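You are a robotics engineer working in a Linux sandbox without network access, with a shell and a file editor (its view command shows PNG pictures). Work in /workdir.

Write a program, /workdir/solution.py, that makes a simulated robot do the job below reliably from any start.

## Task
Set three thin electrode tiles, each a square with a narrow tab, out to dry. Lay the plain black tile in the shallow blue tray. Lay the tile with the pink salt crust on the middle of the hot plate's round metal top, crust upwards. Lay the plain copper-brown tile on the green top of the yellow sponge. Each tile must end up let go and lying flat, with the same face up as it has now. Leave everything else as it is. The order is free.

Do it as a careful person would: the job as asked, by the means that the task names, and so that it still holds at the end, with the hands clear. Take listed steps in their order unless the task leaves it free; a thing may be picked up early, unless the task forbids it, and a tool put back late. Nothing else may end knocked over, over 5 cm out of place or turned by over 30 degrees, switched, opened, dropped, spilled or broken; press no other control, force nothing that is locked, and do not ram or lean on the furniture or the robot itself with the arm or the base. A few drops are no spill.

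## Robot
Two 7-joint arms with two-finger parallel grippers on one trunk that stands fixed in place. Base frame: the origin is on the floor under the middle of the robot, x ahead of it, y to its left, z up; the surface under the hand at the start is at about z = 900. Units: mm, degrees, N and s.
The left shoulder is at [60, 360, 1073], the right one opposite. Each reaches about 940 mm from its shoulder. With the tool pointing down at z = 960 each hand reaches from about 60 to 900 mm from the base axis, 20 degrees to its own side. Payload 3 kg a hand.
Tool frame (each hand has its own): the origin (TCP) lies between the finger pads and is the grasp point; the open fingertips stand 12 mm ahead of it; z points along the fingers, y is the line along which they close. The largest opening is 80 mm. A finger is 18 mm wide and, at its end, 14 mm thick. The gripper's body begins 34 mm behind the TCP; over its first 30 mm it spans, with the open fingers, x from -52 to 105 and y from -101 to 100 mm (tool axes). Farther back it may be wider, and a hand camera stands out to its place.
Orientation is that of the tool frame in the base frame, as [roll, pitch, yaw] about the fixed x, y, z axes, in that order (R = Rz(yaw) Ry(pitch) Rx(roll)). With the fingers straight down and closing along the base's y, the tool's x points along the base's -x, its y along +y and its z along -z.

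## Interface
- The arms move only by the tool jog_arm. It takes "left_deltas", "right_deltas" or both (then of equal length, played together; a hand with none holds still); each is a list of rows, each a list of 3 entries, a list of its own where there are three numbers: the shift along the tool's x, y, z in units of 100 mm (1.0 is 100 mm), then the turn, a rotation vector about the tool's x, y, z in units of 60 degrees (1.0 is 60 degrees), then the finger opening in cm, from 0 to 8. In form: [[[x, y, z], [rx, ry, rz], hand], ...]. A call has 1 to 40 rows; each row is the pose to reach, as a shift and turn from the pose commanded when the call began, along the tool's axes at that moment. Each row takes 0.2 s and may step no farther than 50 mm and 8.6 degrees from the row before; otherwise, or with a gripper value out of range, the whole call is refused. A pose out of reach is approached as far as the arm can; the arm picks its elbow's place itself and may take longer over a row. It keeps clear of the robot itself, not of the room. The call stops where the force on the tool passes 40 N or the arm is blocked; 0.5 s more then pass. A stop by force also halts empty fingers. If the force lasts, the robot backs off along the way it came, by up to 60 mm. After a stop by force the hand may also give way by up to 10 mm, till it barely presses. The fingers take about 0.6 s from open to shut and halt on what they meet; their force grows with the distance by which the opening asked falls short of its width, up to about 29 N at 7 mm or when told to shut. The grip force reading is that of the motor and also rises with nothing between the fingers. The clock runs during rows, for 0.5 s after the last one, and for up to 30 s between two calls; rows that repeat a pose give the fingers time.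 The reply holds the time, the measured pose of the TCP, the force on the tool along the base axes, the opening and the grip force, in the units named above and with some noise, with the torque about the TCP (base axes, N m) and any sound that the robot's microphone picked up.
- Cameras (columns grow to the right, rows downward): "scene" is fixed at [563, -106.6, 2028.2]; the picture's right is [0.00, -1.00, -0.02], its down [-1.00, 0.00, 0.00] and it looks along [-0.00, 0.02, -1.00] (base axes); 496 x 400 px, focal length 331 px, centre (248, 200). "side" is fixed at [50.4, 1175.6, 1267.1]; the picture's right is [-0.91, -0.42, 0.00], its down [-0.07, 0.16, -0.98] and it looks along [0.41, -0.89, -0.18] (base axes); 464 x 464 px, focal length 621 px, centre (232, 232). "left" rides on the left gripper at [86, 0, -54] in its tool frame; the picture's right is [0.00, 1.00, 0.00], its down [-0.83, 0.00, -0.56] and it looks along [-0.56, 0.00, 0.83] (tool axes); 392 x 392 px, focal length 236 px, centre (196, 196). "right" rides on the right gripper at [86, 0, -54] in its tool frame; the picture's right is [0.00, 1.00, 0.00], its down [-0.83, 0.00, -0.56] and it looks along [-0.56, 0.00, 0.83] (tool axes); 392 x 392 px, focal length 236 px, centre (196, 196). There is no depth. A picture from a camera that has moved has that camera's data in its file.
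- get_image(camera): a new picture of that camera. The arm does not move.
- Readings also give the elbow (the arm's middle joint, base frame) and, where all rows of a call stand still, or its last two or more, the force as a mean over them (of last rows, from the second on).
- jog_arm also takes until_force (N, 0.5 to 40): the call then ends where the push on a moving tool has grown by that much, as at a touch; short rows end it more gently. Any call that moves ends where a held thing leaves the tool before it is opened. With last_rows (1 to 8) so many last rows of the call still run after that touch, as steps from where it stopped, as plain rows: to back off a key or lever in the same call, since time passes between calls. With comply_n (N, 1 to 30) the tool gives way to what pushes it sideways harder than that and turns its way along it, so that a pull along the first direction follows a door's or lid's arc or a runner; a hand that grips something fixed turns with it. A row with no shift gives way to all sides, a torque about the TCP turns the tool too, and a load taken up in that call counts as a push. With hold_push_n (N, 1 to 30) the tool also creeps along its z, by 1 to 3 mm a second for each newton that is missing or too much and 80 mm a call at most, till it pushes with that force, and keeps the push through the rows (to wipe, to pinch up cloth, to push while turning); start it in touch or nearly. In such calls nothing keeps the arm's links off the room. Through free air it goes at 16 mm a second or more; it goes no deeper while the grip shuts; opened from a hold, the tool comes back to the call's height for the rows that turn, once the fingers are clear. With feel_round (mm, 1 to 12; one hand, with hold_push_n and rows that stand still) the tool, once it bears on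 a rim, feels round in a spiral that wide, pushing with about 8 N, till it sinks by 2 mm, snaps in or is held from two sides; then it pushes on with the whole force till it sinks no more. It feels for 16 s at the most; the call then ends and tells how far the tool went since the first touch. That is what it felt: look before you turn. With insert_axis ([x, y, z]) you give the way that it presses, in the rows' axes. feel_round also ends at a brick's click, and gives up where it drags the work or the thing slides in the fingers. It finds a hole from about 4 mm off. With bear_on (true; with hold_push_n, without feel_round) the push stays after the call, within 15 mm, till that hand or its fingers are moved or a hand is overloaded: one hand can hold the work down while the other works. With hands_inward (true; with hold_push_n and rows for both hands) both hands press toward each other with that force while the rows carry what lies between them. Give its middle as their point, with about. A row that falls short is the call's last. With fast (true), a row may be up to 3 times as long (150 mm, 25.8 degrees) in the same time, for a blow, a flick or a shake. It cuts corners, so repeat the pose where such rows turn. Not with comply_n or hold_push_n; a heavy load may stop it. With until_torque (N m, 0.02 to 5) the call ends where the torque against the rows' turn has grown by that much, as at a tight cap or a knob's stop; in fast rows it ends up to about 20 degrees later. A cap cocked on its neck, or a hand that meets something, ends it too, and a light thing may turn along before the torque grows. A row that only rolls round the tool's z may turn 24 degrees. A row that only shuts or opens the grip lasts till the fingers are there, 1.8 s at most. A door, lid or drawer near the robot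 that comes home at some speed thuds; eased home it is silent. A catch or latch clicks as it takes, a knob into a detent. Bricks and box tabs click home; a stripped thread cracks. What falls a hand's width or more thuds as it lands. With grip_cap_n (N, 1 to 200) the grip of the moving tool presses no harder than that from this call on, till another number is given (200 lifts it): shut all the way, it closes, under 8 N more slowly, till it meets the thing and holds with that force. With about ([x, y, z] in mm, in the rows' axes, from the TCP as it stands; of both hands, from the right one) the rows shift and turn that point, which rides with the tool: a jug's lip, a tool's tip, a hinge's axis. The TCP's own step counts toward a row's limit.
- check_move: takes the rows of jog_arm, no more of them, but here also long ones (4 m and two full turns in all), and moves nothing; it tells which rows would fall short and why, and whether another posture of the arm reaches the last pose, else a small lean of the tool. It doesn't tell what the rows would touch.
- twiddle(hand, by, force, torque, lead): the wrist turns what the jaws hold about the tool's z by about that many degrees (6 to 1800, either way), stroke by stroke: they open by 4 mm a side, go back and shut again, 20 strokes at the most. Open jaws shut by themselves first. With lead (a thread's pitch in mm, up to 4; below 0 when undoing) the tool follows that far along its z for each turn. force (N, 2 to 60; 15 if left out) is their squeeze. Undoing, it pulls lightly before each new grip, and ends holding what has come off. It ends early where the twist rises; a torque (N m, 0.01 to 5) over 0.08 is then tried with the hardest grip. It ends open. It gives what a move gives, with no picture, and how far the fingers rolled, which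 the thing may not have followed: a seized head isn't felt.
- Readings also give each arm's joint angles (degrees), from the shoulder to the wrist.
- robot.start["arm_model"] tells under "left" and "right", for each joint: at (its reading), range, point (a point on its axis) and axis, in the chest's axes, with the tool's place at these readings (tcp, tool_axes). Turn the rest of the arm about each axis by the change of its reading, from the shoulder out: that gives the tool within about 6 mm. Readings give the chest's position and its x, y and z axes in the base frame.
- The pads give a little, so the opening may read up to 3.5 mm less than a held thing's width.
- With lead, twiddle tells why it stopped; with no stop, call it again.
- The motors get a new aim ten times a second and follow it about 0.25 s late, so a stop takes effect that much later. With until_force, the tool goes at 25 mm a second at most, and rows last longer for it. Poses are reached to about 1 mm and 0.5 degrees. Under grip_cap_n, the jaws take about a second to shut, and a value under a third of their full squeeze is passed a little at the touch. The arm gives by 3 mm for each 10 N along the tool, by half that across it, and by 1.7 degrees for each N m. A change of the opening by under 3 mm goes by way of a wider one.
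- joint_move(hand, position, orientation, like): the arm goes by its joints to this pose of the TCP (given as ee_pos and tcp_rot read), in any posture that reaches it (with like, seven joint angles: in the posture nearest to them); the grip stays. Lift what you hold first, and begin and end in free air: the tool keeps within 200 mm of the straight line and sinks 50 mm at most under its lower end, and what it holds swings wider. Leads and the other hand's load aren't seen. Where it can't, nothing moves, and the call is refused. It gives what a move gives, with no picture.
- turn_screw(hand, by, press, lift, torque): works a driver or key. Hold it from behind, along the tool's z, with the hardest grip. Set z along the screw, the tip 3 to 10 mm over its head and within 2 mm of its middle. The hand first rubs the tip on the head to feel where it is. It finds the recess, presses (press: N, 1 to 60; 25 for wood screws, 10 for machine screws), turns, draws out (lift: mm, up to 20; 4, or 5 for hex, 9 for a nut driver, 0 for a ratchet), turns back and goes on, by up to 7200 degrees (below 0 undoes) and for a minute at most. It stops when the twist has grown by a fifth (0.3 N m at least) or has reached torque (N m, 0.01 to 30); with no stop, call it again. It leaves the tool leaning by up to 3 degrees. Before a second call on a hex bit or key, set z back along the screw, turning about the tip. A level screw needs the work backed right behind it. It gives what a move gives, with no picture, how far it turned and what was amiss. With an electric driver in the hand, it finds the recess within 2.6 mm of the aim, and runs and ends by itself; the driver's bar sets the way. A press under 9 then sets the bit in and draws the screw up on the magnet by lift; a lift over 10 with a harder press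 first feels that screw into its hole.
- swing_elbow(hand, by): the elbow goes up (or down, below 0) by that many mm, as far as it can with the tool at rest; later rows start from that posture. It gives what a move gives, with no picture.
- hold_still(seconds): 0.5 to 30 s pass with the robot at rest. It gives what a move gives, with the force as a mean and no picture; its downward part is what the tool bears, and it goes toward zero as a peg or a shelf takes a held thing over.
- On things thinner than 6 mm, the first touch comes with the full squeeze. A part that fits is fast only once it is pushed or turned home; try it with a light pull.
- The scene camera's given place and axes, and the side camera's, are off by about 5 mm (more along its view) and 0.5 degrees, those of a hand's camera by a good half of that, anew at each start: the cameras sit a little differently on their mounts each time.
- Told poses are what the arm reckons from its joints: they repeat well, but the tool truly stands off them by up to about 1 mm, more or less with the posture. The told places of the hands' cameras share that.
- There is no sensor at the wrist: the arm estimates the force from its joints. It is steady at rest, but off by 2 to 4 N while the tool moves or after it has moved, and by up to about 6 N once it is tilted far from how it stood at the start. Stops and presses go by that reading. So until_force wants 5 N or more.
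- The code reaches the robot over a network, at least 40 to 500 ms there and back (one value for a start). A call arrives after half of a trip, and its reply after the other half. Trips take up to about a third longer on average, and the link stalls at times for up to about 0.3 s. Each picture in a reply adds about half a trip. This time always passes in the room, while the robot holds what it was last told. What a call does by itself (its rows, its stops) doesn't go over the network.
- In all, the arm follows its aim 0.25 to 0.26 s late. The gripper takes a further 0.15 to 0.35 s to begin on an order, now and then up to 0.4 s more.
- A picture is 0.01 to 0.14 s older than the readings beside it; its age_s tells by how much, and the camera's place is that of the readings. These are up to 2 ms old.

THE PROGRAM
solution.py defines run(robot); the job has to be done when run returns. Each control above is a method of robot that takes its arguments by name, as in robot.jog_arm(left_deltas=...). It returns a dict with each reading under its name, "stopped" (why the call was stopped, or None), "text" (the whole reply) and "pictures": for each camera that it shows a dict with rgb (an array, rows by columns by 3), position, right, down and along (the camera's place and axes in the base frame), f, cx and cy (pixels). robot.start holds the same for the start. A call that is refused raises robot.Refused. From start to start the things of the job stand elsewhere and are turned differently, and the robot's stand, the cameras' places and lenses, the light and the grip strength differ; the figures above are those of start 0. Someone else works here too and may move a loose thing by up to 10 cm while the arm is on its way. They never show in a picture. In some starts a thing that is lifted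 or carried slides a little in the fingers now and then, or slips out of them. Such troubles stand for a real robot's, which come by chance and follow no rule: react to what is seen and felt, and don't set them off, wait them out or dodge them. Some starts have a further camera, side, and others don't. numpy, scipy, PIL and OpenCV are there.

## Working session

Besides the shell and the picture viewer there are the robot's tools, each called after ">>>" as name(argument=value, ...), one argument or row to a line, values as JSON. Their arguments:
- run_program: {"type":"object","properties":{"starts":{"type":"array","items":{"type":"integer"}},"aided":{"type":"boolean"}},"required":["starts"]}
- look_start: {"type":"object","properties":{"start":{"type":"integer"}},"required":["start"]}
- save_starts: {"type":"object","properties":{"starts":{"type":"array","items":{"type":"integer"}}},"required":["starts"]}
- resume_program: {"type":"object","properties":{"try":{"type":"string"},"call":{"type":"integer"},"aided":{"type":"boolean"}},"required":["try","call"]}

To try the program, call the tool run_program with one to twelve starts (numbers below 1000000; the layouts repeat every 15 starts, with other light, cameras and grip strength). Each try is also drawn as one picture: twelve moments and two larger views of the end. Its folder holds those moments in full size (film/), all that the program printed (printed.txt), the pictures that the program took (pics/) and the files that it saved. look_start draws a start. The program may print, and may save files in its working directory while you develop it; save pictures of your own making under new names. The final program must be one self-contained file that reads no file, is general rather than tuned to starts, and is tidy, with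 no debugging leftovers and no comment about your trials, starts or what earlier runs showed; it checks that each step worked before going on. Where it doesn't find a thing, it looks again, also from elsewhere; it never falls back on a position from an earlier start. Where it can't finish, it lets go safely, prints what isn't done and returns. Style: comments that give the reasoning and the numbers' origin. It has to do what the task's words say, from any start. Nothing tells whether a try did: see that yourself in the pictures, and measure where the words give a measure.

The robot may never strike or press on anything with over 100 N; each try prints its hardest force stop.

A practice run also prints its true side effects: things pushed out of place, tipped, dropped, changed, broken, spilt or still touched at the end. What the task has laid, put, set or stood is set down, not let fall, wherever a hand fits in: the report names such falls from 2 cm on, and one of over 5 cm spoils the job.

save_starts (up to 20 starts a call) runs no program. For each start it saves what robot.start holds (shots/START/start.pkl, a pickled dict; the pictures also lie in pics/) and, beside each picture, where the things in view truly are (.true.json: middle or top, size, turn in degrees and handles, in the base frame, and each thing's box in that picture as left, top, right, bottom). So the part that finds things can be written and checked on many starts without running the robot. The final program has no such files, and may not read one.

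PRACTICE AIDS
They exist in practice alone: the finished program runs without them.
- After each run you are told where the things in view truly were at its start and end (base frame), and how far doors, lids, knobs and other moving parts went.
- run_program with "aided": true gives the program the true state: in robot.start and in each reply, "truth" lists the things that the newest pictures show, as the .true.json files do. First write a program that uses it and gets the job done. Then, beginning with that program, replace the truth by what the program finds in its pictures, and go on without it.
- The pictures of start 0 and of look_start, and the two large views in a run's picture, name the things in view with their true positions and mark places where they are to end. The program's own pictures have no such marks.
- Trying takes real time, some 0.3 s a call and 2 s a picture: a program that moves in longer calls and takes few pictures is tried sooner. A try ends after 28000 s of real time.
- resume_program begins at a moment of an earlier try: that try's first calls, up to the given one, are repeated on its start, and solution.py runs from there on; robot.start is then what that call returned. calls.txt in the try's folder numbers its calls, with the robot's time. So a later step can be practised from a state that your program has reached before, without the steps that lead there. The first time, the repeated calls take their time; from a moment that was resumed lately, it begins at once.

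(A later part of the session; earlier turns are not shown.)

```bash
cd /workdir; cat src/p5_plan.py
```

```text
# ---- Planning: ways for the hand -----------------------------------------------------------------------------------

HOVER = 30                           # from this far over its goal the hand takes a last look and comes straight down
CAMERA = np.array([86, 0, -54.0])    # the hand camera's place in the tool's frame


def touching(x, y, z, lean, pitch, yaw, opening):
    """Holds that put the lowest part of the fingertips at x, y, z.

    The tips are 12 mm ahead of the TCP, 18 mm wide and 14 mm thick.
    """
    hold = np.stack(np.broadcast_arrays(x, y, z, 180 + lean, pitch, yaw), -1).astype(float)
    axes = axes_of(hold)
    slopes, half = axes[..., 2, :2], np.array([9, opening / 2 + 14])
    # As the hand tilts, the touch moves to the tips' lower edge: slowly along x, where they are rounded.
    tip = np.insert(-np.tanh([1.4, 40] * slopes) * half, 2, 12, -1)
    hold[..., :2] -= (axes @ tip[..., None])[..., :2, 0]
    hold[..., 2] += np.abs(slopes) @ half - 12 * axes[..., 2, 2]
    return hold


def room_for(arm, room, poses, balls, skip=()):
    """Clearance of hand and forearm at each pose; out of reach counts as a collision."""
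    listed = poses.reshape(-1, 6)
    joints, miss = arm.chain.reach(listed)
    centres, radii = arm.chain.link_balls(joints)
    # A degree that the joints have left counts as 4 mm. A yaw over 250 degrees from the middle is a turn too many.
    travel_left = np.minimum(np.abs(joints[..., None] - arm.chain.limits).min((1, 2)),
                             250 - np.abs(listed[:, 5] - arm.middle))
    # The other arm stands on its shoulder like a column of 110 mm radius.
    parts = np.concatenate([centres, placed(HAND_BALLS, listed)], 1)[..., :2]
    shoulder = arm.chain.points[0, :2] * [1, -1]
    other = np.linalg.norm(parts - shoulder, axis=-1) - np.r_[radii, HAND_BALLS[:, 3]] - 110
    links = np.min([(room.distance(centres) - radii).min(1), 4 * travel_left + 3 - 2 * miss, other.min(1)], 0)
    return np.minimum(room.clearance(poses, balls, skip), links.reshape(poses.shape[:-1]))


def room_over(arm, room, poses, balls, skip=()):
    """The same for poses that the hand comes down to, so with room above them too.

    Poses within 20 mm of one that has failed are barred. 25 mm is several times the map's error; more is no better.
    """
    free = room_for(arm, room, np.stack([poses, raised(poses, HOVER + 15)]), balls, skip).min(0)
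    novelty = np.linalg.norm(poses[..., None, :] - room.bumps, axis=-1).min(-1) - 20
    return np.minimum(free, novelty).clip(max=25)


def routes(arm, room, goal, balls, cargo=None):
    """Paths to the goal, the best first: random curves over the bench, lifted over what stands there.

    An empty hand keeps 50 mm clear where it can. A tile (cargo: its middle in the tool's frame) is carried only 15
    mm clear and is kept over the bench, so that it takes no harm and can be fetched again if it slips out.
    """
    def clearance(poses):
        return np.minimum(room.clearance(poses, balls), (placed(balls, poses)[..., 2] - balls[:, 3]).min(-1) - BENCH)

    start, margin = arm.pose, 50 if cargo is None else 15
    span = np.linalg.norm((goal - start) * [1, 1, 0, 2, 2, 2])
    share = np.linspace(0, 1, int(span / 22) + 3)
    bends = CHANCE.normal(0, span / 4, (36, 1, 6)) * [1, 1, 0, 0, 0, 0] * CHANCE.random((36, 1, 1)) ** 0.5
    bends[24:, 0, 2] = CHANCE.uniform(0, 3 * margin, 12)
    # Every other path sets the hand upright half way, where it takes up less room.
    if cargo is None:
        bends[1::2, 0, 3:5] = [180, 0] - (start + goal)[3:5] / 2
    bends[:3] = 0
    paths = start + np.outer(share, goal - start) + (4 * share * (1 - share))[:, None] * bends
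    if cargo is not None:
        # It is the tile that follows the curve, with the hand swinging round it.
        swing = axes_of(paths[0]) @ cargo
        paths[..., :3] += swing[0] + np.outer(share, swing[-1] - swing[0]) - swing
    # The ends may be tight, so the wanted clearance grows from there, by 0.4 mm for each mm of the way.
    ends = clearance(np.array([start, goal]))
    ramp = np.minimum(ends[0] + 0.4 * span * share, ends[1] + 0.4 * span * (1 - share))
    wanted = np.minimum(ramp, np.resize([margin, 0.6 * margin, 10], (len(paths), 1))) - 1
    lifts = np.zeros(wanted.shape)
    low = np.ones(wanted.shape, bool)
    while low.any():
        low[low] = clearance(paths[low] + lifts[low, None] * np.eye(6)[2]) < wanted[low]
        low &= lifts < 280
        lifts += 6 * low
    paths[:, 1:-1, 2] += ndimage.maximum_filter1d(lifts, 3)[:, 1:-1]
    middles = (paths[:, 1:] + paths[:, :-1]) / 2
    hand = np.minimum(room.clearance(paths[:, 1:], balls), room.clearance(middles, balls))
    links = room_for(arm, room, paths, balls)
    if cargo is not None:
        hand = np.minimum(hand, 2 + (placed(cargo[None], middles)[..., 0, 0] - room.edge) / 3)
    # A path must stay 5 mm clear, or at least get hardly any tighter than its ends are.
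    least = min(5, ends[0] - 3, max(0, links[0, -1]) - 3)
    passable = (hand.min(1) > least) & (links > np.minimum(least, links[0, 0] - 3 + span * share / 2)).all(1)
    free = np.minimum(hand, links[:, 1:]).clip(max=margin)
    length = np.linalg.norm(np.diff(paths[..., :3], axis=1), axis=-1).sum(1)
    worth = free.min(1) + free.mean(1) - length / 40 - paths[..., 2].mean(1) * 4 / margin
    return [paths[i, 1:] for i in np.argsort(-worth) if passable[i]]


def viewpoints(arm, room, target, count, distance, balls):
    """Free poses that show the target to the hand's camera, from places far apart."""
    poses = arm.unwound(CHANCE.uniform([0, 0, 0, 155, -45, 0], [0, 0, 0, 205, 25, 360], (2500, 6)))
    farther = 220 * CHANCE.random(len(poses)) ** 2
    # A little ahead of the camera's axis (-0.56, 0, 0.83), where the fingers are out of the way.
    sights = CAMERA + np.outer(distance + farther, [-0.45, 0, 0.89])
    poses[:, :3] = target[:3] - (axes_of(poses) @ sights[..., None])[..., 0]
    free = (room_for(arm, room, poses, balls) > 30) & (poses[:, 2] > target[2] + 60)
    poses, farther = poses[free], farther[free]
    eyes = placed(CAMERA[None], poses)[:, 0]
    effort = np.linalg.norm((poses - arm.pose) * [1, 1, 1, 3, 3, 3], axis=1)
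    apart, chosen = np.full(len(poses), 999.0), []
    for _ in range(min(count, len(poses))):
        chosen.append(np.argmax(apart - 0.15 * effort - 0.8 * farther))
        apart = np.minimum(apart, np.linalg.norm(eyes - eyes[chosen[-1]], axis=1))
    return poses[sorted(chosen, key=effort.__getitem__)]


# ---- Planning: gripping and laying ---------------------------------------------------------------------------------

@dataclass
class Grip:
    """A way to take a tile between the fingers."""
    spots: list         # x, y on the tile and the hand's yaw
    width: float        # of the tile there
    opening: float      # of the fingers as they come down
    tilt: float = 0     # how far the hand may pitch either way
    depth: float = 0    # how far the fingertips go below the tile

    def fits(self, gap):
        """Whether the fingers' gap shows the tile in them; the pads give, so it reads up to 3.5 mm low."""
        return -5 < gap - self.width < 2

    def holds(self, tile, choice, tilt):
        """The holds for a choice of spot from 0 to 1 and a tilt from -1 to 1."""
        x, y, yaw = np.array(self.spots)[(choice * len(self.spots)).astype(int) % len(self.spots)].T
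        return touching(x, y, -tile.height - self.depth, 0, tilt * self.tilt, yaw, 0)

    def worth(self, arm, room, tile, poses, choice, tilt):
        hands = arm.unwound(compose(poses, self.holds(tile, choice, tilt)))
        return room_over(arm, room, hands, hand_balls(self.opening)) - np.abs(tilt) * self.tilt / 12

    def best(self, arm, room, tile):
        """The worth of the best hold on the tile as it lies, and that hold."""
        pose = room.poses[tile]
        choice, worth = evolve(lambda t: self.worth(arm, room, tile, pose, *t.T), [0, -1], [1, 1], 300)
        return worth, self.holds(tile, *choice)


# The tab runs from x = 31 to 68, so the 18 mm wide fingers take its outer part, with 7 mm or more to spare on either
# side as they come down. Held so, a tile has the fingers clear of the tray's walls and lies in the camera's view. 6
# mm of depth puts a thin tab well between the pads. Past 42 degrees of tilt the hand's body comes down to the bench.
# Only the stiff black tile is taken by its sides; the thin ones could buckle.
BY_TAB = Grip([(52, 0, 0)], 10, 24)
OVER_EDGE = Grip([(56, 0, 0)], 10, 28, depth=6)
TAB_ASLANT = Grip([(52, 0, 0), (52, 0, 180)], 10, 24, 42)
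BY_SIDES = Grip(list(product((-16, 0, 16), [0], (0, 180))) + list(product([0], (-19, 19), (90, 270))), 62, 80, 42)
TAB_IN_AIR = Grip([(56, 0, 0), (56, 0, 180)], 10, 24, 42, depth=6)
SIDES_IN_AIR = Grip(BY_SIDES.spots, 62, 80, 42, depth=4)

# The turns against its target at which a tile may lie, and the hold that plans reckon with before it is gripped.
TURNS = {TRAY: np.arange(0, 360, 180), SPONGE: np.arange(0, 360, 15), PLATE: np.arange(0, 360, 15)}
UPRIGHT = np.array([54, 0, 9, 180, 0, 0.0])


def bed(tile, poses, turn):
    """Where the tile is to lie on its target at these poses, turned so much against it.

    With its tab it is 99 mm long, so in the tray its square goes 19 mm back from the middle. On the others it goes
    10 mm back: its weight stays near the middle, and the fingers have more of the target under them.
    """
    target = TARGETS[tile]
    middle = compose(poses, flat(0, 0, tile.height - target.hollow, turn))
    return compose(middle, flat(-19 if target is TRAY else -10, 0, 0, 0))


def laying(arm, tile, hold, beds):
    """The hand's poses at which its fingertips stand 1 mm over what the tile is to lie on."""
    hold = hold.copy()
    hold[2] = touching(0, 0, 1 - tile.height, 0, hold[4], 0, 0)[2]
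    return arm.unwound(compose(beds, hold))


def room_to_lay(arm, room, tile, poses, hold=UPRIGHT):
    """The hand's room for each way round (first axis) to lay the tile on its target at these poses."""
    target = TARGETS[tile]
    beds = np.array([bed(tile, poses, turn) for turn in TURNS[target]])
    return room_over(arm, room, laying(arm, tile, hold, beds), HAND_BALLS, [target])


# ---- Planning: sliding ---------------------------------------------------------------------------------------------

@dataclass
class Slide:
    """A plan to move a thing over the bench."""
    worth: float
    arm: Arm
    track: np.ndarray    # the thing's poses
    hold: np.ndarray
    opening: float


def best_of(slides):
    return max(slides, key=lambda slide: slide.worth)


def rim_room(floor, thing, poses):
    """The distance from a thing's rim, at each pose, to the nearest thing that it could run into."""
    return sample(floor, AREA.index(placed(thing.outline[::2] * [1, 1, 0, 0], poses))[..., ::-1]).min(-1)


def plan_slide(arm, room, thing, low, high, worth, ignore=(), opening=30, pitch=0):
    """The best curve for a thing to a shift (x, y, yaw) between low and high; worth rates the ends.

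    The hand stands on the thing's middle with the fingers 30 mm apart, so that they turn it as well as move it.
    """
    start, skip = room.poses[thing], (thing, *ignore)
    floor, balls = room.floor(*skip), hand_balls(opening)
    share = np.linspace(0, 1, 13)[:, None]

    def unpack(guesses):
        goal = start + np.insert(guesses[:, :3], [2, 2, 2], 0, 1)
        track = start + share * (goal - start)[:, None]
        # A cubic curve, scaled so that each of its two bends is in mm off the straight line.
        track[..., :2] += 6.75 * share * (1 - share) * (np.c_[1 - share, share] @ guesses[:, 3:7].reshape(-1, 2, 2))
        return track, touching(0, 0, -thing.hollow, 0, guesses[:, 8], guesses[:, 7] - start[5], opening)

    def score(guesses):
        track, hold = unpack(guesses)
        rim = rim_room(floor, thing, track)
        # A thing that starts close to another may still leave from there.
        rim += np.maximum(0, 10 - rim[:, :1]) * (1 - share.T) ** 4
        length = np.linalg.norm(np.diff(track[..., :2], axis=1), axis=-1).sum(1)
        hands = compose(track, hold[:, None])
        # The tightest of these counts most: the rim, the bench's edge, the end, the hand and the forearm.
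        terms = np.c_[rim.min(1) + 4, 3 * (track[:, 1:, 0].min(1) - room.edge - 14),
                      worth(track[:, -1]), room.clearance(hands, balls, skip).min(1),
                      room_over(arm, room, hands[:, ::12], balls, skip)].clip(max=25)
        effort = length / 100 + np.abs(guesses[:, 2]) / 100
        return 0.9 * terms.min(1) + 0.1 * terms.mean(1) - effort + 3

    bend = np.full(4, 80)
    best, value = evolve(score, [*low, *-bend, arm.middle - 160, -pitch], [*high, *bend, arm.middle + 160, pitch], 1500)
    track, hold = unpack(best[None])
    return Slide(value, arm, track[0], hold[0], opening)


# Bounds of a press with one finger: x and y, 8 mm inside the square; the hand's lean, pitch and yaw.
FINGER_PRESS = [-23, -23, -30, -45, -160], [23, 23, 30, 45, 160]


def finger_press(arm, start, guesses):
    """Holds with one fingertip of the open hand on the tile; a lean of 6 degrees or more keeps the other one clear.

    The hand's body then stands well to one side, so this reaches tiles close behind bottles and beakers.
    """
    x, y, lean, pitch, yaw = guesses.T
    return touching(x, y, 0, lean + np.copysign(6, lean), pitch, arm.middle + yaw - start[5], 80)


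def toll(clearance):
    """What a mm of the way costs at this clearance: it soars under about 10 mm, where the map's errors matter."""
    return 1 + 200 * np.exp(-clearance / 4)


@dataclass
class Way:
    """A tile's way out from among the clutter, with the hand's clearance along it."""
    cost: float
    track: np.ndarray
    clearance: np.ndarray
    presses: list    # for each arm, good presses to begin a search from


def way_out(arms, room, tile):
    """The roomiest way along which a hemmed-in tile can be dragged to where it can be gripped.

    It is the cheapest path over a grid of 15 mm steps, up to 240 mm away. The grip at the end is tolled as 150 mm.
    """
    start = room.poses[tile]
    places = start + np.pad(15 * np.moveaxis(np.mgrid[-16:17, -16:17], 0, -1), ((0, 0), (0, 0), (0, 4)))
    rim = np.minimum(rim_room(room.floor(tile), tile, places), places[..., 0] - room.edge - 30)
    patches = ndimage.label(rim > min(-2, rim[16, 16] - 2))[0]
    places, rim = places[patches == patches[16, 16]], rim[patches == patches[16, 16]]
    presses = [spread(lambda t: room_over(arm, room, compose(places, finger_press(arm, start, t)), hand_balls(80)),
                      places, *FINGER_PRESS, 160) for arm in arms]
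    press = np.max([values for _, values in presses], 0)
    grips = np.max([spread(lambda t: grip.worth(arm, room, tile, places, *t.T), places, [0, -1], [1, 1], 50)[1]
                    for arm in arms for grip in (BY_SIDES, TAB_ASLANT)], 0)
    steps = np.linalg.norm(places[:, None] - places, axis=-1)
    first = np.linalg.norm(places - start, axis=1).argmin()
    tolls = steps * (steps < 22) * toll(np.minimum(press, rim + 10))
    costs, before = dijkstra(tolls, indices=first, return_predecessors=True)
    costs += 150 * toll(grips)
    way = [costs.argmin()]
    while way[0] != first:
        way.insert(0, before[way[0]])
    return Way(costs.min(), places[way], press[way], [best for best, _ in presses])


def plan_drag(arms, room, way):
    """As much of the way as the hand can go without changing its attitude."""
    def plan(arm, track, seeds):
        def score(guesses):
            hands = compose(track, finger_press(arm, track[0], guesses)[:, None])
            return np.minimum(room_over(arm, room, hands[:, [0, -1]], hand_balls(80)).min(1),
                              room_for(arm, room, hands, hand_balls(80)).min(1))

        best, value = evolve(score, *FINGER_PRESS, 600, seeds)
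        return Slide(value, arm, track, finger_press(arm, track[0], best), 80)

    count = len(way.track)
    while True:
        best = best_of(plan(arm, way.track[:count], seeds) for arm, seeds in zip(arms, way.presses))
        if count == 2 or best.worth > min(14, 0.7 * way.clearance[:count].min()):
            return best
        count = max(2, 3 * count // 5)
```

```bash
cd /workdir; cat src/p4_map.py | sed -n 150,283p; ls runs | tail -3; ls runs/029* | head -20
```

```text
    return edge, x[np.argmax(lines * (x > edge + 550))]


def unseen(heights, edge, wall, poses):
    """The heights with what the survey cannot see added on the safe side.

    Pillars and conduits at the wall rise out of the pictures, so whatever stands at the wall, or tall in a back
    corner, is taken to go all the way up. The bench's ends get few views; they are taken to be full of instruments
    (140 mm high, and 320 beyond the map), except round the things of the job.
    """
    x, y = np.moveaxis(AREA.places(), -1, 0)
    away = np.min([np.hypot(x - pose[0], y - pose[1]) for pose in poses], 0, initial=999)
    built_in = (x > wall - 3) | (heights > 20) & (x > wall - 45)
    built_in |= (heights > 70) & (x > wall - 170) & (np.abs(y) > 345)
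    built_in = ndimage.grey_closing(np.logical_or.accumulate(built_in), (1, 55))
    flanks = (np.abs(y) > 540) & (x > edge + 250) & (away > 140)
    beyond = (np.abs(y) > 695) & (x > edge)
    return np.maximum(heights, np.select([built_in, beyond, flanks], [999, 320, 140]))


def footprint(corners, pose, margin=0):
    """The cells of the map that an outline at this pose covers."""
    corners = placed(np.pad(np.array(corners, float), ((0, 0), (0, 1))), pose)
    cells = [AREA.index(corners)[:, ::-1].round().astype(np.int32)]
    mask = cv2.fillPoly(np.zeros(AREA.shape, np.uint8), cells, 1)
    return cv2.polylines(mask, cells, True, 1, round(2 * margin / AREA.cell) + 1) > 0


def signed_distance(free):
    """Per cell, the distance in cells to the nearest one that isn't free; below zero inside those."""
    return np.float32(ndimage.distance_transform_edt(free) - (ndimage.distance_transform_edt(~free) - 1).clip(0))


class Room:
    """What stands on the bench: a map of heights, and the things whose poses are kept track of."""
    VOXEL = 4

    def __init__(self, views, poses):
        self.poses = poses
        self.vessels = {}                       # the beakers small enough to be gripped, and where they stood
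        self.bumps = np.full((1, 6), 9999.0)    # hand poses that could not be reached, after a far-off dummy
        self.edge, self.wall = bench_bounds(views)
        x = AREA.places()[..., 0]
        heights = np.zeros(AREA.shape)
        points = edge_cloud(views)
        cells = AREA.index(points).round().astype(int)
        inside = ((cells >= 0) & (cells < AREA.shape)).all(1)
        np.maximum.at(heights, tuple(cells[inside].T), np.maximum(points[inside, 2] - BENCH, 1))
        taken = x < self.edge + 8
        for thing, pose in poses.items():
            # Loose things go by their poses, so their own edges and those of their shadows are taken out.
            if thing is not PLATE:
                heights[footprint(thing.corners, pose, 8 + 0.6 * thing.height)] = 0
                taken |= footprint(thing.corners, pose)
        heights[x < self.edge + 8] = 0
        heights = self.with_vessels(heights, views, taken)
        if PLATE in poses:
            heights[footprint(PLATE.corners, poses[PLATE])] = PLATE.height
        self.set_heights(unseen(heights, self.edge, self.wall, poses.values()))

    def with_vessels(self, cloud, views, taken):
        """The cloud's heights with the vessels added, except where something else has taken the place."""
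        heights = cloud.copy()
        for centre, radius, vote in vessels(views):
            foot = flat(centre.real, centre.imag, BENCH, 0)
            disc = footprint((radius + 3) * RING, foot)
            if taken[disc].mean() >= 0.04:
                continue
            height, known = vessel_height(views, centre, radius, vote), cloud[disc].max()
            top = AREA.places()[disc & (cloud > known - 8)] @ [1, 1j] - centre
            # The cloud knows better where it covers the top, as with a lid, and where the sides are slim and faint.
            # Where it shows three quarters of the rim, the height needs less allowance.
            if np.mean(cloud[disc] > 12) > 0.25 and height < known + 45 or radius < 16 and vote < 0.32:
                height = known
            elif len(set(np.angle(top, deg=True) // 30)) >= 9:
                height -= 15
            height = max(height, known)
            heights[disc] = np.maximum(heights[disc], height)
            # The open fingers pass round a vessel under 58 mm wide; the hand's body lets them go 22 mm down it.
            if 18 < radius < 28.7 and 66 < height < 100:
                self.vessels[round_thing("beaker", radius + 3, height, hollow=22)] = raised(foot, height)
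        return heights

    def set_heights(self, heights):
        """Also works out the distance to the nearest obstacle for each voxel. Under 7 mm a height may be a stain."""
        coarse = ndimage.maximum_filter(heights, 2)[::2, ::2]
        levels = np.arange(0, 420, self.VOXEL, dtype=np.float32)
        field = np.array([self.VOXEL * signed_distance(coarse < max(z - 1, 7)) for z in levels])
        for i, z in reversed(list(enumerate(levels))):
            squares = field[:i + 1].clip(0) ** 2 + (z - levels[:i + 1, None, None]) ** 2
            field[i] = np.sqrt(squares.min(0)) + np.maximum(field[i], z - coarse).clip(max=0)
        self.heights, self.field = heights, np.moveaxis(field, 0, -1)

    def without(self, vessel):
        """The room as it would be with the vessel gone."""
        room = copy(self)
        room.set_heights(self.heights * ~footprint(vessel.corners, self.vessels[vessel], 16))
        return room

    def distance(self, points, skip=()):
        """The distance from each point to the nearest obstacle, leaving out the bench, the tiles and what is
        skipped.
        """
        cells = np.moveaxis(points - [AREA.x, AREA.y, BENCH], -1, 0) / self.VOXEL
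        distance = ndimage.map_coordinates(self.field, cells, order=1, mode="nearest")
        for depth, height in OVERHEAD:
            gaps = ([self.wall - depth, BENCH + height] - points[..., ::2]).clip(0)
            distance = np.minimum(distance, np.linalg.norm(gaps, axis=-1))
        for thing in self.poses.keys() - {*TILES, PLATE, *skip}:
            half = np.max(thing.corners, 0)
            rounding = half[0] * (thing.period == 1)
            local = (points - self.poses[thing][:3]) @ axes_of(self.poses[thing])
            outside = np.abs(local[..., :2]) - half + rounding
            beside = np.linalg.norm(outside.clip(0), axis=-1) - rounding
            # A finger may go inside the tray; its walls and their slope take up 4 mm.
            if thing is TRAY:
                beside = np.maximum(beside, -4 - outside.max(-1))
            distance = np.minimum(distance, np.hypot(beside.clip(0), local[..., 2].clip(0)))
        return distance

    def clearance(self, poses, balls, skip=()):
        """The least gap round the hand's balls at each pose. Only the fingers may come down to the bench."""
        centres = placed(balls, poses)
        body = len(HAND_BALLS)
        over_bench = (centres[..., :body, 2] - balls[:body, 3]).min(-1) - BENCH
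        return np.minimum((self.distance(centres, skip) - balls[:, 3]).min(-1), over_bench + 5)

    def floor(self, *skip):
        """For each cell, the distance to the nearest obstacle to a sliding thing; low marks count 9 mm less."""
        heights = self.heights.copy()
        for thing, pose in self.poses.items():
            if thing not in skip:
                heights[footprint(thing.corners, pose)] = 99
        return np.minimum(AREA.cell * signed_distance(heights < 7), AREA.cell * signed_distance(heights == 0) + 9)
029_start13
029_start3
029_start6
runs/029_start13:
calls.txt
film
film.png
log.txt
looks.pkl
pics
printed.txt
room.pkl
solution.py
views.pkl

runs/029_start3:
calls.txt
film
film.png
log.txt
looks.pkl
pics
printed.txt
```

```bash
cd /workdir; cat src/t_debug.py; cat src/t_slip.py; sed -n 1,80p dev/mock.py; cat dev/lg.sh dev/odd.sh
```

```text
import time as _t, pickle as _pk, traceback as _tb
_L = open('log.txt', 'w'); _D = [0]; _S = {'truth': {}, 'n': 0, 't': 0}; _P = []
np.set_printoptions(suppress=True, linewidth=200, precision=1)
_N = {'black tile': 'graphite electrode', 'salt tile': 'salt-crusted titanium electrode', 'copper tile': 'copper electrode', 'blue tray': 'parts tray', 'sponge': 'sponge', 'beaker': 'small beaker'}
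def _f(a):
    if isinstance(a, Thing): return a.name.split()[0]
    if isinstance(a, Arm): return a.hand[0]
    if isinstance(a, Grip): return 'grip%d/%d' % (a.width, a.depth)
    if isinstance(a, Way): return 'way(%.0f to %s %s)' % (a.cost, _f(a.track[-1]), _f(a.clearance))
    if isinstance(a, Slide): return 'slide(%s %.0f to %s hold %s)' % (a.arm.hand[0], a.worth, _f(a.track[-1]), _f(a.hold))
    if isinstance(a, np.ndarray): return '[' + ' '.join('%.0f' % v for v in a) + ']' if a.ndim == 1 else 'arr'
    if isinstance(a, float): return '%.2f' % a
    if isinstance(a, tuple): return '(' + ','.join(map(_f, a)) + ')'
    if isinstance(a, (list, Job, Room, Grid)) or callable(a): return ''
    return str(a)
def _log(*a): print('%4.0f' % _S['t'], ' ' * _D[0], *a, file=_L, flush=True)
def _err(thing, pose):
    t = _S['truth'].get(_N.get(thing.name))
    if not t: return ''
    c = np.array(t['centre'], float); y = t.get('yaw', 0)
    if thing.height < 5: y -= 90; c[:2] -= 18.5 * np.array([np.cos(np.radians(y)), np.sin(np.radians(y))])
    return 'err %.1f %.1f %.1f z%.1f' % (pose[0] - c[0], pose[1] - c[1], wrap(pose[5] - y, 90 if thing is SPONGE else thing.period), c[2])
def _wrap(owner, name, head=True, extra=None):
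    f = owner[name] if isinstance(owner, dict) else getattr(owner, name)
    def g(*a, **k):
        text = name + ' ' + ' '.join(filter(None, map(_f, a)))
        if head: _log(text)
        _D[0] += 1
        try: r = f(*a, **k)
        finally: _D[0] -= 1
        if not head or r is not None: _log(*(['='] if head else [text, '=']), _f(r), extra(a, r) if extra else '')
        return r
    if isinstance(owner, dict): owner[name] = g
    else: setattr(owner, name, g)
for _n in 'survey locate slide pick set_aside lay bring_to_edge move_tray look_again let_go put_tray_back fetch nudge take_down release free_up shift_vessel move_vessel_off'.split():
    if hasattr(Job, _n): _wrap(Job, _n)
_wrap(Job, 'go', False, lambda a, r: 'q4 %.0f' % a[1].joints[3])
_wrap(Job, 'lower', False, lambda a, r: a[1].stop and 'touch')
_wrap(globals(), 'way_out', False); _wrap(globals(), 'plan_drag', False)
_wrap(globals(), 'find_askew', False, lambda a, r: r[1] is not None and '%s tilt %s' % (_err(a[0], r[1]), _S['truth'].get(_N[a[0].name], {}).get('tilt')))
_wrap(Grip, 'best', False); _wrap(globals(), 'plan_slide', False)
_search = search
def search(*a):
    r = _search(*a); _S['score'] = max(_S['score'], r[0]); return r
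_refine = refine
def refine(*a):
    r = _refine(*a); _S['share'].append('%.2f' % r[1]); return r
_find = find
def find(thing, views, grid, tops, *a):
    _S['score'] = 0; _S['share'] = []; r = _find(thing, views, grid, tops, *a)
    _log('find', _f(thing), len(views), '#%d' % _S['n'], '%.2f' % _S['score'], '/'.join(_S['share']), *(['NONE'] if r is None else [_f(r), _err(thing, r)]))
    if len(views) < 9: _P.append((_S['n'], thing.name, [(v.rgb, v.matrix, v.clear, v.position, v.lens, v.grey) for v in views], (grid.x, grid.y, grid.cell, grid.shape, list(tops), a), r, _S['truth'].get(_N.get(thing.name))))
    return r
class _Robot:
    def __init__(s, r): s.r = r; s.start = r.start; s.Refused = r.Refused
    def __getattr__(s, n):
        def g(**k):
            r = getattr(s.r, n)(**k); _S['t'] = r.get('time_s', _S['t']); _S['n'] += n == 'get_image'
            tr = r.get('truth')
            if tr: _S['truth'].update({t['name']: t for t in (tr['things'] if isinstance(tr, dict) else tr)})
            if n == 'check_move' and 'fall short' in r['text']: _log('CHECK', r['text'][:160])
            if n == 'joint_move': _log('JOINT', k['hand'], np.round(k['like']), r[k['hand'] + '_joint angles'])
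            if r.get('stopped') and 'as much as' not in r['stopped']: _log('STOP', r['stopped'][:90])
            return r
        return g
_Room = Room.__init__
def _room(self, views, poses):
    _Room(self, views, poses); _log('room', self.edge, self.wall, [_f(p) + '%.0f' % v.corners[0, 0] for v, p in self.vessels.items() if p[0] > self.edge + 400]); _pk.dump((self.edge, self.wall, self.heights.astype('f2'), {t.name: p for t, p in poses.items()}), open('room.pkl', 'wb'))
    _pk.dump([(v.rgb, v.lens, v.told, v.position, v.axes, v.matrix, np.packbits(v.clear), v.grey) for v in views], open('views.pkl', 'wb'))
Room.__init__ = _room
_pic = Job.picture
def _picture(self, arm):
    v = _pic(self, arm)
    if self.load: _log('inhand', _err(self.load.tile, held_at(arm.pose, self.load.hold)), 'exp z%.1f' % (held_at(arm.pose, self.load.hold)[2] - self.load.tile.height / 2), 'tilt', _S['truth'].get(_N[self.load.tile.name], {}).get('tilt'), 'gap', arm.gap)
    return v
Job.picture = _picture
_run = run
def run(robot):
    try: _run(_Robot(robot))
    except Exception: _log(_tb.format_exc()); print(_tb.format_exc()[-300:])
    _pk.dump(_P, open('looks.pkl', 'wb')); _log('END')

_look0 = Job.look
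_done = set()
def _look(self, arm, thing, within, least=0.25):
    r = _look0(self, arm, thing, within, least)
    if self.load and within == 30 and self.load.tile not in _done:
        _done.add(self.load.tile); _log('FORCED SLIP')
        pose = held_at(arm.pose, self.load.hold); s = SHIFT[self.load.tile]
        arm.move(arm.pose + (compose(pose, flat(s, 0, 0, 0)) - pose), wait=1)
        arm.move(arm.pose, opening=20, wait=3); self.check_hold(arm)
    return r
SHIFT = {COPPER: float(np.random.default_rng().uniform(-5, 12)), SALT: float(np.random.default_rng().uniform(-12, 10)), BLACK: float(np.random.default_rng().uniform(5, 35))}
Job.look = _look
from plib import *
import copy,os
def room_of(run):
    c=f'/tmp/mock_{run}.pkl'
    if not os.path.exists(c):
        P=pickle.load(open(f'/workdir/runs/{run}/room.pkl','rb'))[3]; R=S.Room(run_views(run),{t:P[t.name] for t in S.THINGS})
        pickle.dump((R.edge,R.wall,R.heights,R.field,[(v.corners[0,0],v.height,p) for v,p in R.vessels.items()],P),open(c,'wb'))
    R=S.Room.__new__(S.Room); R.edge,R.wall,R.heights,R.field,v,P=pickle.load(open(c,'rb')); R.poses={t:P[t.name] for t in S.THINGS}
    R.bumps=np.full((1,6),9999.); R.vessels={S.round_thing('beaker',r,h,hollow=22):p for r,h,p in v}; return R
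class M(S.Job):
    def __init__(s,R,n):
        super().__init__(Rob(start(n%15))); s.room,s.poses,s.log,s.n=R,R.poses,[],n
    def tc(s,arm,poses,op):
        poses=np.atleast_2d(poses); skip=('table','sbeaker') if s.vessel_slide else ('table',)
        B=S.hand_balls(op); D=(world.sdf(S.placed(B,poses),s.n,skip)-B[:,3]).min()
        c,r=arm.chain.link_balls(arm.chain.reach(poses)[0]); return min(D,(world.sdf(c,s.n,skip)-r).min())
    def slide(s,th,plan): s.log.append('%s%s%.0f/%.0f'%(th.name[2],plan.arm.hand[0],plan.worth,s.tc(plan.arm,S.compose(plan.track,plan.hold),plan.opening))); s.poses[th]=plan.track[-1]
    def hover(s,*a): return True
    def shift_vessel(s,v,plan): s.log.append('V%.0f'%plan.worth); s.poses[v]=plan.track[-1]; return True
    def pick(s,arm,t,g,h):
        s.log.append('pick%d%s/%.0f'%(g.width,arm.hand[0],s.tc(arm,arm.unwound(S.compose(s.poses[t],h)),g.opening))); s.poses[t]=S.bed(t,s.poses[S.TARGETS[t]],0); return True
    def lay(s,arm): pass
    def set_aside(s,arm): pass
    def make_room_at_tray(s): pass
def play(run,pose):
    n=int(run.split('start')[1]); R=room_of(run); j=M(R,n); R.poses[S.BLACK]=pose; t0=time.time()
    for t in (S.COPPER,S.SALT): R.poses[t]=S.bed(t,R.poses[S.TARGETS[t]],0)
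    try: j.settle(S.BLACK); r='ok'
    except S.Stuck as e: r='STUCK@%d,%d'%tuple(j.poses[S.BLACK][:2]-off(n)[:2])
    print(n,'(%d,%d,%d)'%(*(pose[:2]-off(n)[:2]),pose[5]),r,*j.log,'%.0fs'%(time.time()-t0),flush=True)
if __name__=='__main__':
    for arg in sys.argv[1:]:
        run,x0,x1,k=arg.split(','); n=int(run.split('start')[1]); R=room_of(run); rng=np.random.default_rng(n); fl=R.floor(S.BLACK); got=0
        while got<int(k):
            p=S.flat(*(rng.uniform([int(x0),-260],[int(x1),200])+off(n)[:2]),903,rng.uniform(0,360))
            rim=S.placed(S.BLACK.outline*[1,1,0,0],p)
            if S.rim_room(fl,S.BLACK,p)>6 and world.sdf(np.r_[rim,[p[:3]]],n,('table',)).min()>10: got+=1; play(run,p)
#!/bin/bash
# lg.sh run from to
awk -v a=${2:-0} -v b=${3:-99999} '$1>=a && $1<=b' /workdir/runs/$1/log.txt | grep -v "go .* = True\|best grip\|JOINT\|plan_slide\|  = True\|inhand" | sed 's/  */ /g; s/ 0 0 / /; s/ 180 -\?0 / /' | cut -c1-${W:-140}
#!/bin/bash
# anomalies of runs
for r in "$@"; do echo "== $r"; python - $r <<'P'
import sys,re
last=''
for l in open('/workdir/runs/%s/log.txt'%sys.argv[1]):
    t=re.sub(' +',' ',l.rstrip()).replace(' 0 0 ',' ').replace(' 180 0 ',' ').replace(' 180 -0 ',' ')
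    m=re.search(r'err (\S+) (\S+) (\S+)',t); bad=False
    if m:
        x,y,a=map(float,m.groups()); bad=max(abs(x),abs(y))>(3.5 if 'inhand' in t else 5) or (abs(a)>5 and 'sponge' not in t)
    m=re.search(r'tilt (\S+)',t)
    if m and m.group(1)!='None' and float(m.group(1))>4: bad=True
    m=re.search(r'lower .* = (\S+)',t)
    if m and abs(float(m.group(1)))>2.4: bad=True
    if 'CHECK' in t:
        t=re.sub(r'left hand would fall short: row [0-9, ]*|right hand would fall short: row [0-9, ]*|row \d+: ','',t)
        if 'CHECK' in last: continue
    if bad or re.search(r'STOP|NONE|go .*False|CHECK|Trace|Error|let_go|move_vessel|shift_v|move_tray|set_aside|pick |room ',t): print(t[:125])
    last=t
P
done
```

```bash
cd /workdir; W=120 dev/lg.sh 029_start13 | grep -n "pick\|nudge\|lower\|set_aside\|find_askew\|release\|STOP" | awk -F: '{print $2}' | sed -n 1,90p | tail -62
```

```text
 961 lower r [650 -45 941 218] 8 = -0.14 touch
 983 find_askew black [576 -117] [736 43] [643 -54 929 229] = (1.0913067,[643 -54 929 0 0 229]) err -0.0 -0.6 0.2 z927.0
 983 nudge black
1006 lower r [637 -61 941 401] 8 = -0.24 touch
1030 find_askew black [563 -134] [723 26] [631 -68 929 228] = (1.1135244,[631 -68 929 0 0 228]) err -0.8 -0.1 0.0 z927.0
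1030 pick l black grip10/6 [56 0 4 180 10 180]
1058 lower l [593 -110 933 180 10 408] 0 = 19.88 touch
1088 find_askew black [550 -148] [710 12] [632 -68 929 228] = (0.96509385,[632 -68 929 0 0 228]) err 0.5 0.5 0.1 z927.0 
1088 nudge black
1117 lower l [625 -75 942 180 -9 227] 8 = -0.32 touch
1155 find_askew black [552 -148] [712 12] [622 -82 929 227] = (1.1111882,[622 -82 929 0 0 227]) err 0.3 -0.1 0.5 z927.0 
1155 pick r black grip10/6 [55 -0 6 180 -31 0]
1178 find_askew black [542 -162] [702 -2] [623 -81 929 226] = (1.1287378,[623 -81 929 0 0 226]) err 0.8 0.8 0.3 z927.0 t
1190 lower r [585 -120 935 180 -31 226] 0 = 17.64 touch
1212 find_askew black [543 -161] [703 -1] [622 -81 929 226] = (1.1003004,[622 -81 929 0 0 226]) err 0.4 0.3 0.3 z927.0 t
1212 nudge black
1222 lower r [615 -89 942 180 -13 308] 8 = -0.44 touch
1247 find_askew black [542 -161] [702 -1] [610 -95 929 226] = (0.94925606,[610 -95 929 0 0 226]) err -0.7 0.1 -0.0 z927.
1247 pick l black grip62/4 [16 -0 6 180 -8 0]
1276 lower l [598 -108 935 180 -8 226] 0 = 18.71 touch
1311 find_askew black [529 -176] [689 -16] [610 -96 929 226] = (1.034141,[610 -96 929 0 0 226]) err -0.4 0.1 -0.1 z927.0
1311 nudge black
1322 lower r [603 -103 943 180 -14 295] 8 = -0.18 touch
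1347 find_askew black [530 -176] [690 -16] [599 -108 929 226] = (0.95805144,[599 -108 929 0 0 226]) err 0.2 1.1 -0.4 z92
1347 pick r black grip62/4 [0 0 6 180 8 180]
1365 lower r [598 -109 935 180 8 405] 0 = 16.83 touch
1378 find_askew black [518 -189] [678 -29] [599 -108 929 226] = (1.033362,[599 -108 929 0 0 226]) err -0.0 0.8 -0.4 z927
1378 nudge black
1404 lower l [592 -115 943 180 -20 -45] 8 = -0.16 touch
1440 find_askew black [519 -188] [679 -28] [589 -124 929 224] = (0.91137135,[589 -124 929 0 0 224]) err 0.2 -0.0 -0.1 z9
1440 pick l black grip62/4 [0 19 7 180 -21 90]
1474 lower l [601 -138 936 180 -21 314] 0 = 2.96 None
1481 set_aside l
1485 release l
1522 find_askew black [397 -182] [557 -22] None = (0.9198927,[508 -85 936 -0 -13 221]) err -0.3 0.4 0.4 z938.0 tilt 13
1554 find_askew black [327 -252] [627 48] None = (0.9400954,[507 -85 935 -0 -13 222]) err -0.6 1.0 0.5 z938.0 tilt 13
1554 pick l black grip10/6 [56 -0 3 0]
1584 lower l [467 -121 951 180 -13 222] 0 = 3.04 touch
1591 STOP stopped in row 3 (left hand)
1591 release l
1625 find_askew black [428 -165] [588 -5] None = (0.871757,[504 -88 936 -4 -14 222]) err -0.5 0.5 1.1 z938.0 tilt 14
1654 find_askew black [358 -235] [658 65] None = (0.91792035,[504 -88 936 -4 -14 222]) err -1.0 1.0 1.1 z938.0 tilt 14
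1654 pick r black grip10/6 [56 0 3 180]
1677 lower r [464 -124 952 184 14 402] 0 = -0.04 None
1682 set_aside r
1691 lower r [438 -136 913 407] = 3.10 None
1691 release r
1705 find_askew black [396 -175] [556 -15] None = (1.0226597,[435 -89 916 15 10 260]) err -2.4 -0.0 2.8 z911.0 tilt 18
1734 find_askew black [326 -245] [626 55] None = (1.0596317,[435 -89 916 15 10 260]) err -1.9 0.2 2.7 z911.0 tilt 18
1734 pick r black grip62/4 [-0 -19 5 270]
1747 lower r [416 -85 916 170 15 527] 0 = 7.16 touch
1766 find_askew black [355 -169] [515 -9] None = (1.0346059,[436 -90 917 17 11 260]) err -1.4 -0.8 2.9 z911.0 tilt 18
1806 find_askew black [304 -239] [604 61] None = (1.016026,[436 -89 916 15 10 260]) err -1.2 -0.0 2.8 z911.0 tilt 18
1806 nudge black
1836 lower l [427 -93 925 24] 8 = 2.75 touch
1874 find_askew black [356 -169] [516 -9] [419 -96 903 260] = (1.2908564,[419 -96 903 0 0 260]) err 0.5 -0.7 0.3 z901.0 
1874 pick r black grip62/0 [0 19 9 90]
1886 lower r [436 -98 912 350] 4 = 0.30 touch
1892 set_aside r
1898 lower r [451 -89 913 380] = -0.25 None
1898 release r
1914 find_askew black [353 -176] [513 -16] [434 -94 903 291] = (1.3060231,[434 -94 903 0 0 291]) err -0.4 0.2 0.5 z901.0
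```

View /workdir/runs/029_start13/film.png

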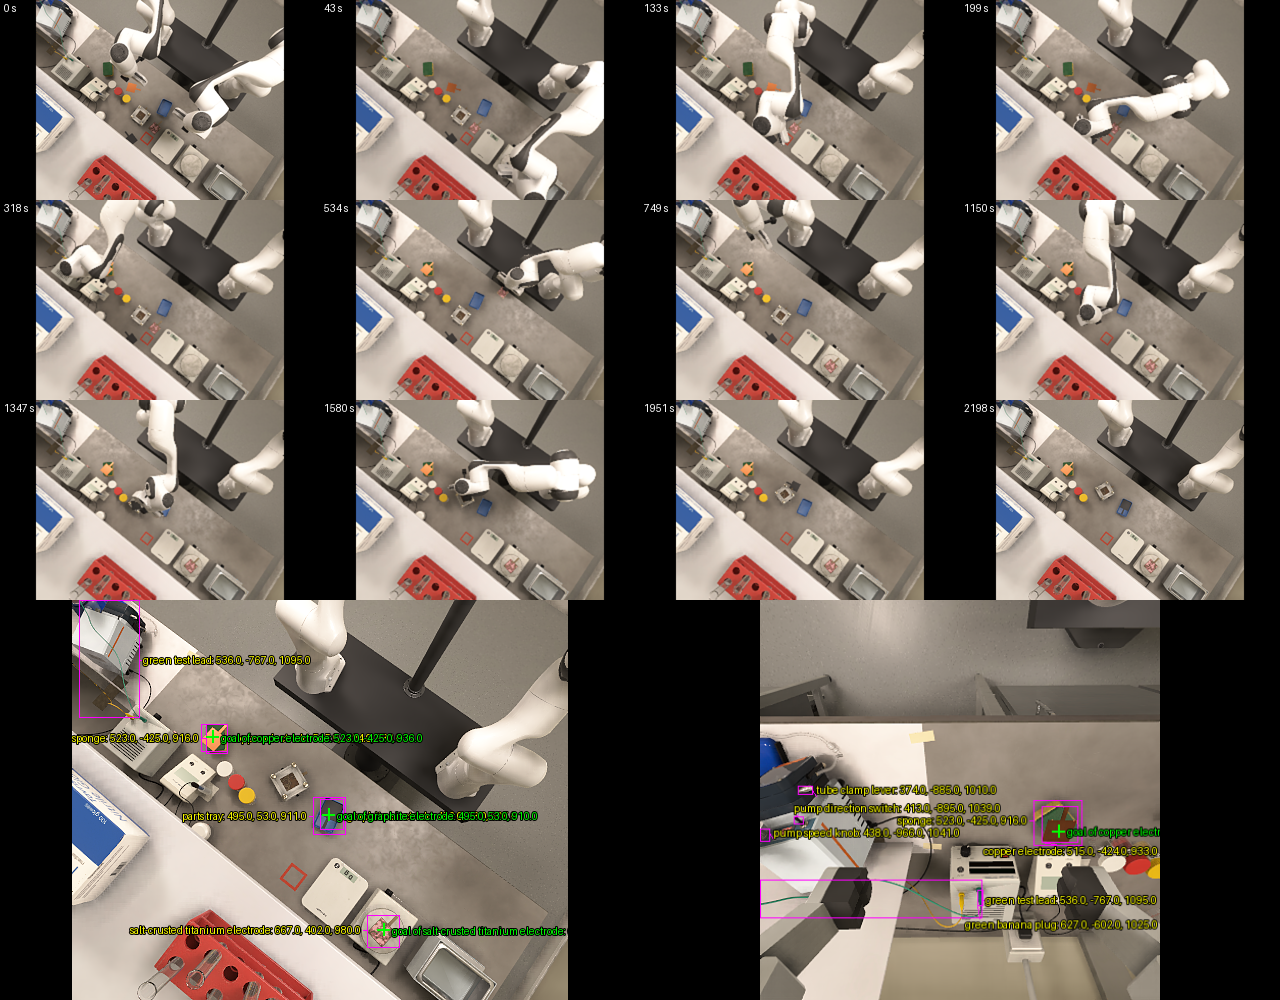

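```bash
cd /workdir; W=130 dev/lg.sh 029_start13 820 965 | tail -22; grep -n "def hand_balls" -A22 src/p1_body.py src/p0_head.py | cut -c1-150; cat dev/plib.py | head -40
```

```text
 864 find copper 3 #145 0.71 0.94 [533 -425 933 178] err -0.2 -0.3 -0.1 z933.0
 864 find_askew copper [453 -505] [613 -345] [533 -425 933 178] = (1.2449672,[533 -425 933 0 0 178]) err -0.2 -0.3 -0.1 z933.0 til
 864 look_again salt
 864 locate salt
 893 find salt 3 #148 0.70 0.84 [683 399 981 171] err -2.1 -0.4 0.1 z980.0
 893 find_askew salt [603 319] [763 479] [683 399 981 171] = (1.2064298,[683 399 981 0 0 171]) err -2.1 -0.4 0.1 z980.0 tilt 0
 893 fetch black
 893 pick r black grip62/0 [0 -20 12 180 -27 90]
 915 find black 1 #149 1.16 1.00 [799 9 903 256] err -1.4 0.6 0.1 z901.0
 922 lower r [780 13 915 180 -27 346] 4 = 0.02 touch
 928 set_aside r
 933 STOP stopped in row 17 (right hand): the held thing left the tool; the commanded pose is now th
 933 release r
 937 locate black
 947 find black 3 #152 0.24 NONE
 947 find_askew black [528 -136] [688 24] None = (0.99865156,[656 -37 929 0 -0 229]) err 0.3 0.9 -0.1 z927.0 tilt 0
 947 take_down black
 947 nudge black
 961 lower r [650 -45 941 218] 8 = -0.14 touch
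src/p1_body.py:21:def hand_balls(opening):
src/p1_body.py-22-    """The hand with its fingers, which are 18 mm wide and thicken from 14 mm at the tips."""
src/p1_body.py-23-    return np.r_[HAND_BALLS, [(0, side * (opening / 2 + y), z, r) for side in (-1, 1)
src/p1_body.py-24-                              for y, z, r in ((7, 3, 9), (9, -12, 10), (16, -27, 12))]]
src/p1_body.py-25-
src/p1_body.py-26-
src/p1_body.py-27-class Chain:
src/p1_body.py-28-    """An arm's joints and links, to tell beforehand what it reaches and where its forearm will be."""
src/p1_body.py-29-
src/p1_body.py-30-    def __init__(self, start, hand):
src/p1_body.py-31-        model = start["arm_model"][hand]
src/p1_body.py-32-        chest, origin = np.array(start["chest axes"], float).T, np.array(start["chest position"])
src/p1_body.py-33-        self.rest = np.array(model["at"])
src/p1_body.py-34-        # The joints keep 3 degrees off their stops. The robot also won't stretch the elbow out or lean the upper arm
src/p1_body.py-35-        # far back: 34 and -65 degrees are about where check_move begins to object.
src/p1_body.py-36-        self.limits = np.array(model["range"], float) + [3, -3]
src/p1_body.py-37-        self.limits[3, 0], self.limits[1, 0] = 34, -65
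src/p1_body.py-38-        self.points = np.array(model["point"]) @ chest.T + origin
src/p1_body.py-39-        self.axes = unit(np.array(model["axis"]) @ chest.T)
src/p1_body.py-40-        self.tcp = chest @ model["tcp"] + origin
src/p1_body.py-41-        self.tool = Rotation.from_matrix(chest @ np.array(model["tool_axes"]).T).as_matrix()
src/p1_body.py-42-        self.home = pose_of(self.tcp, self.tool, np.array([0, 0, 0, 180, 0, 180]))
src/p1_body.py-43-        # The two links that come near the bench, with sizes measured on the arm, by the joint that carries them.
from load import *
import world
from common import start
class Rob:
    def __init__(s,st): s.start=st
def setup(s,like=None):
    T=things(s); poses={th:true_pose(T,th,s) for th in (S.BLACK,S.SALT,S.COPPER,S.TRAY,S.SPONGE,S.PLATE)}
    R=S.Room.__new__(S.Room); R.poses=poses; R.bumps=np.full((1,6),9999.); R.edge,R.wall,R.heights,R.field,v=pickle.load(open(f'/tmp/room{s}.pkl','rb')); R.vessels={S.round_thing('beaker',r,h,hollow=22):p for r,h,p in v}
    return R,{h:S.Arm(Rob(start(s)),h) for h in S.HANDS}
def true_clear(arm,s,poses,opening):
    poses=np.atleast_2d(poses); B=S.hand_balls(opening); D,N=world.sdf(S.placed(B,poses),s,('table',),True); D=(D-B[:,3:4]).min((0,1))
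    q,m=arm.chain.reach(poses); c,r=arm.chain.link_balls(q); D=np.minimum(D,(world.sdf(c,s,('table',),True)[0]-r[:,None]).min((0,1)))
    return '%.0f %s'%(D.min(),N[D.argmin()])
def true_room(s):
    T=things(s); poses={th:true_pose(T,th,s) for th in (S.BLACK,S.SALT,S.COPPER,S.TRAY,S.SPONGE,S.PLATE)}
    R=S.Room.__new__(S.Room); R.poses=poses; R.bumps=np.full((1,6),9999.); o=off(s); R.edge,R.wall=354+o[0],1110+o[0]
    P=S.AREA.places()-o[:2]; H=np.zeros(S.AREA.shape)
    for x,y,r,h in world.CYL.values(): m=np.hypot(P[...,0]-x,P[...,1]-y)<r; H[m]=np.maximum(H[m],h)
    for n,(x0,x1,y0,y1,h) in world.BOX.items():
        m=(P[...,0]>=x0)&(P[...,0]<=x1)&(P[...,1]>=y0)&(P[...,1]<=y1); H[m]=np.maximum(H[m],h)
    R.heights=H; return fieldify(R),{h:S.Arm(Rob(start(s)),h) for h in S.HANDS}
def fieldify(R):
    free=S.ndimage.maximum_filter(R.heights,2)[::2,::2,None]<np.maximum(np.arange(0,420,4)-1,7); R.field=4*S.signed_distance(free); return R
def run_room(run):
    s=int(run.split('start')[1]); e,w,H,P=pickle.load(open(f'/workdir/runs/{run}/room.pkl','rb'))
    R=S.Room.__new__(S.Room); R.edge,R.wall=e,w; R.poses={t:P[t.name] for t in S.THINGS if t.name in P}; R.bumps=np.full((1,6),9999.); R.set_heights(np.float64(H))
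    return R,{h:S.Arm(Rob(start(s%15)),h) for h in S.HANDS}
np.set_printoptions(suppress=True,linewidth=220,precision=0)
def run_views(run):
    V=[]
    for rgb,lens,told,pos,axes,m,c,grey in pickle.load(open(f'/workdir/runs/{run}/views.pkl','rb')):
        v=S.View.__new__(S.View); v.rgb,v.lens,v.told,v.position,v.axes,v.matrix,v.grey=rgb,lens,told,pos,axes,m,grey
        v.clear=np.unpackbits(c)[:rgb.shape[0]*rgb.shape[1]].reshape(rgb.shape[:2]); v.edges=S.edges(v); V.append(v)
    return V
```

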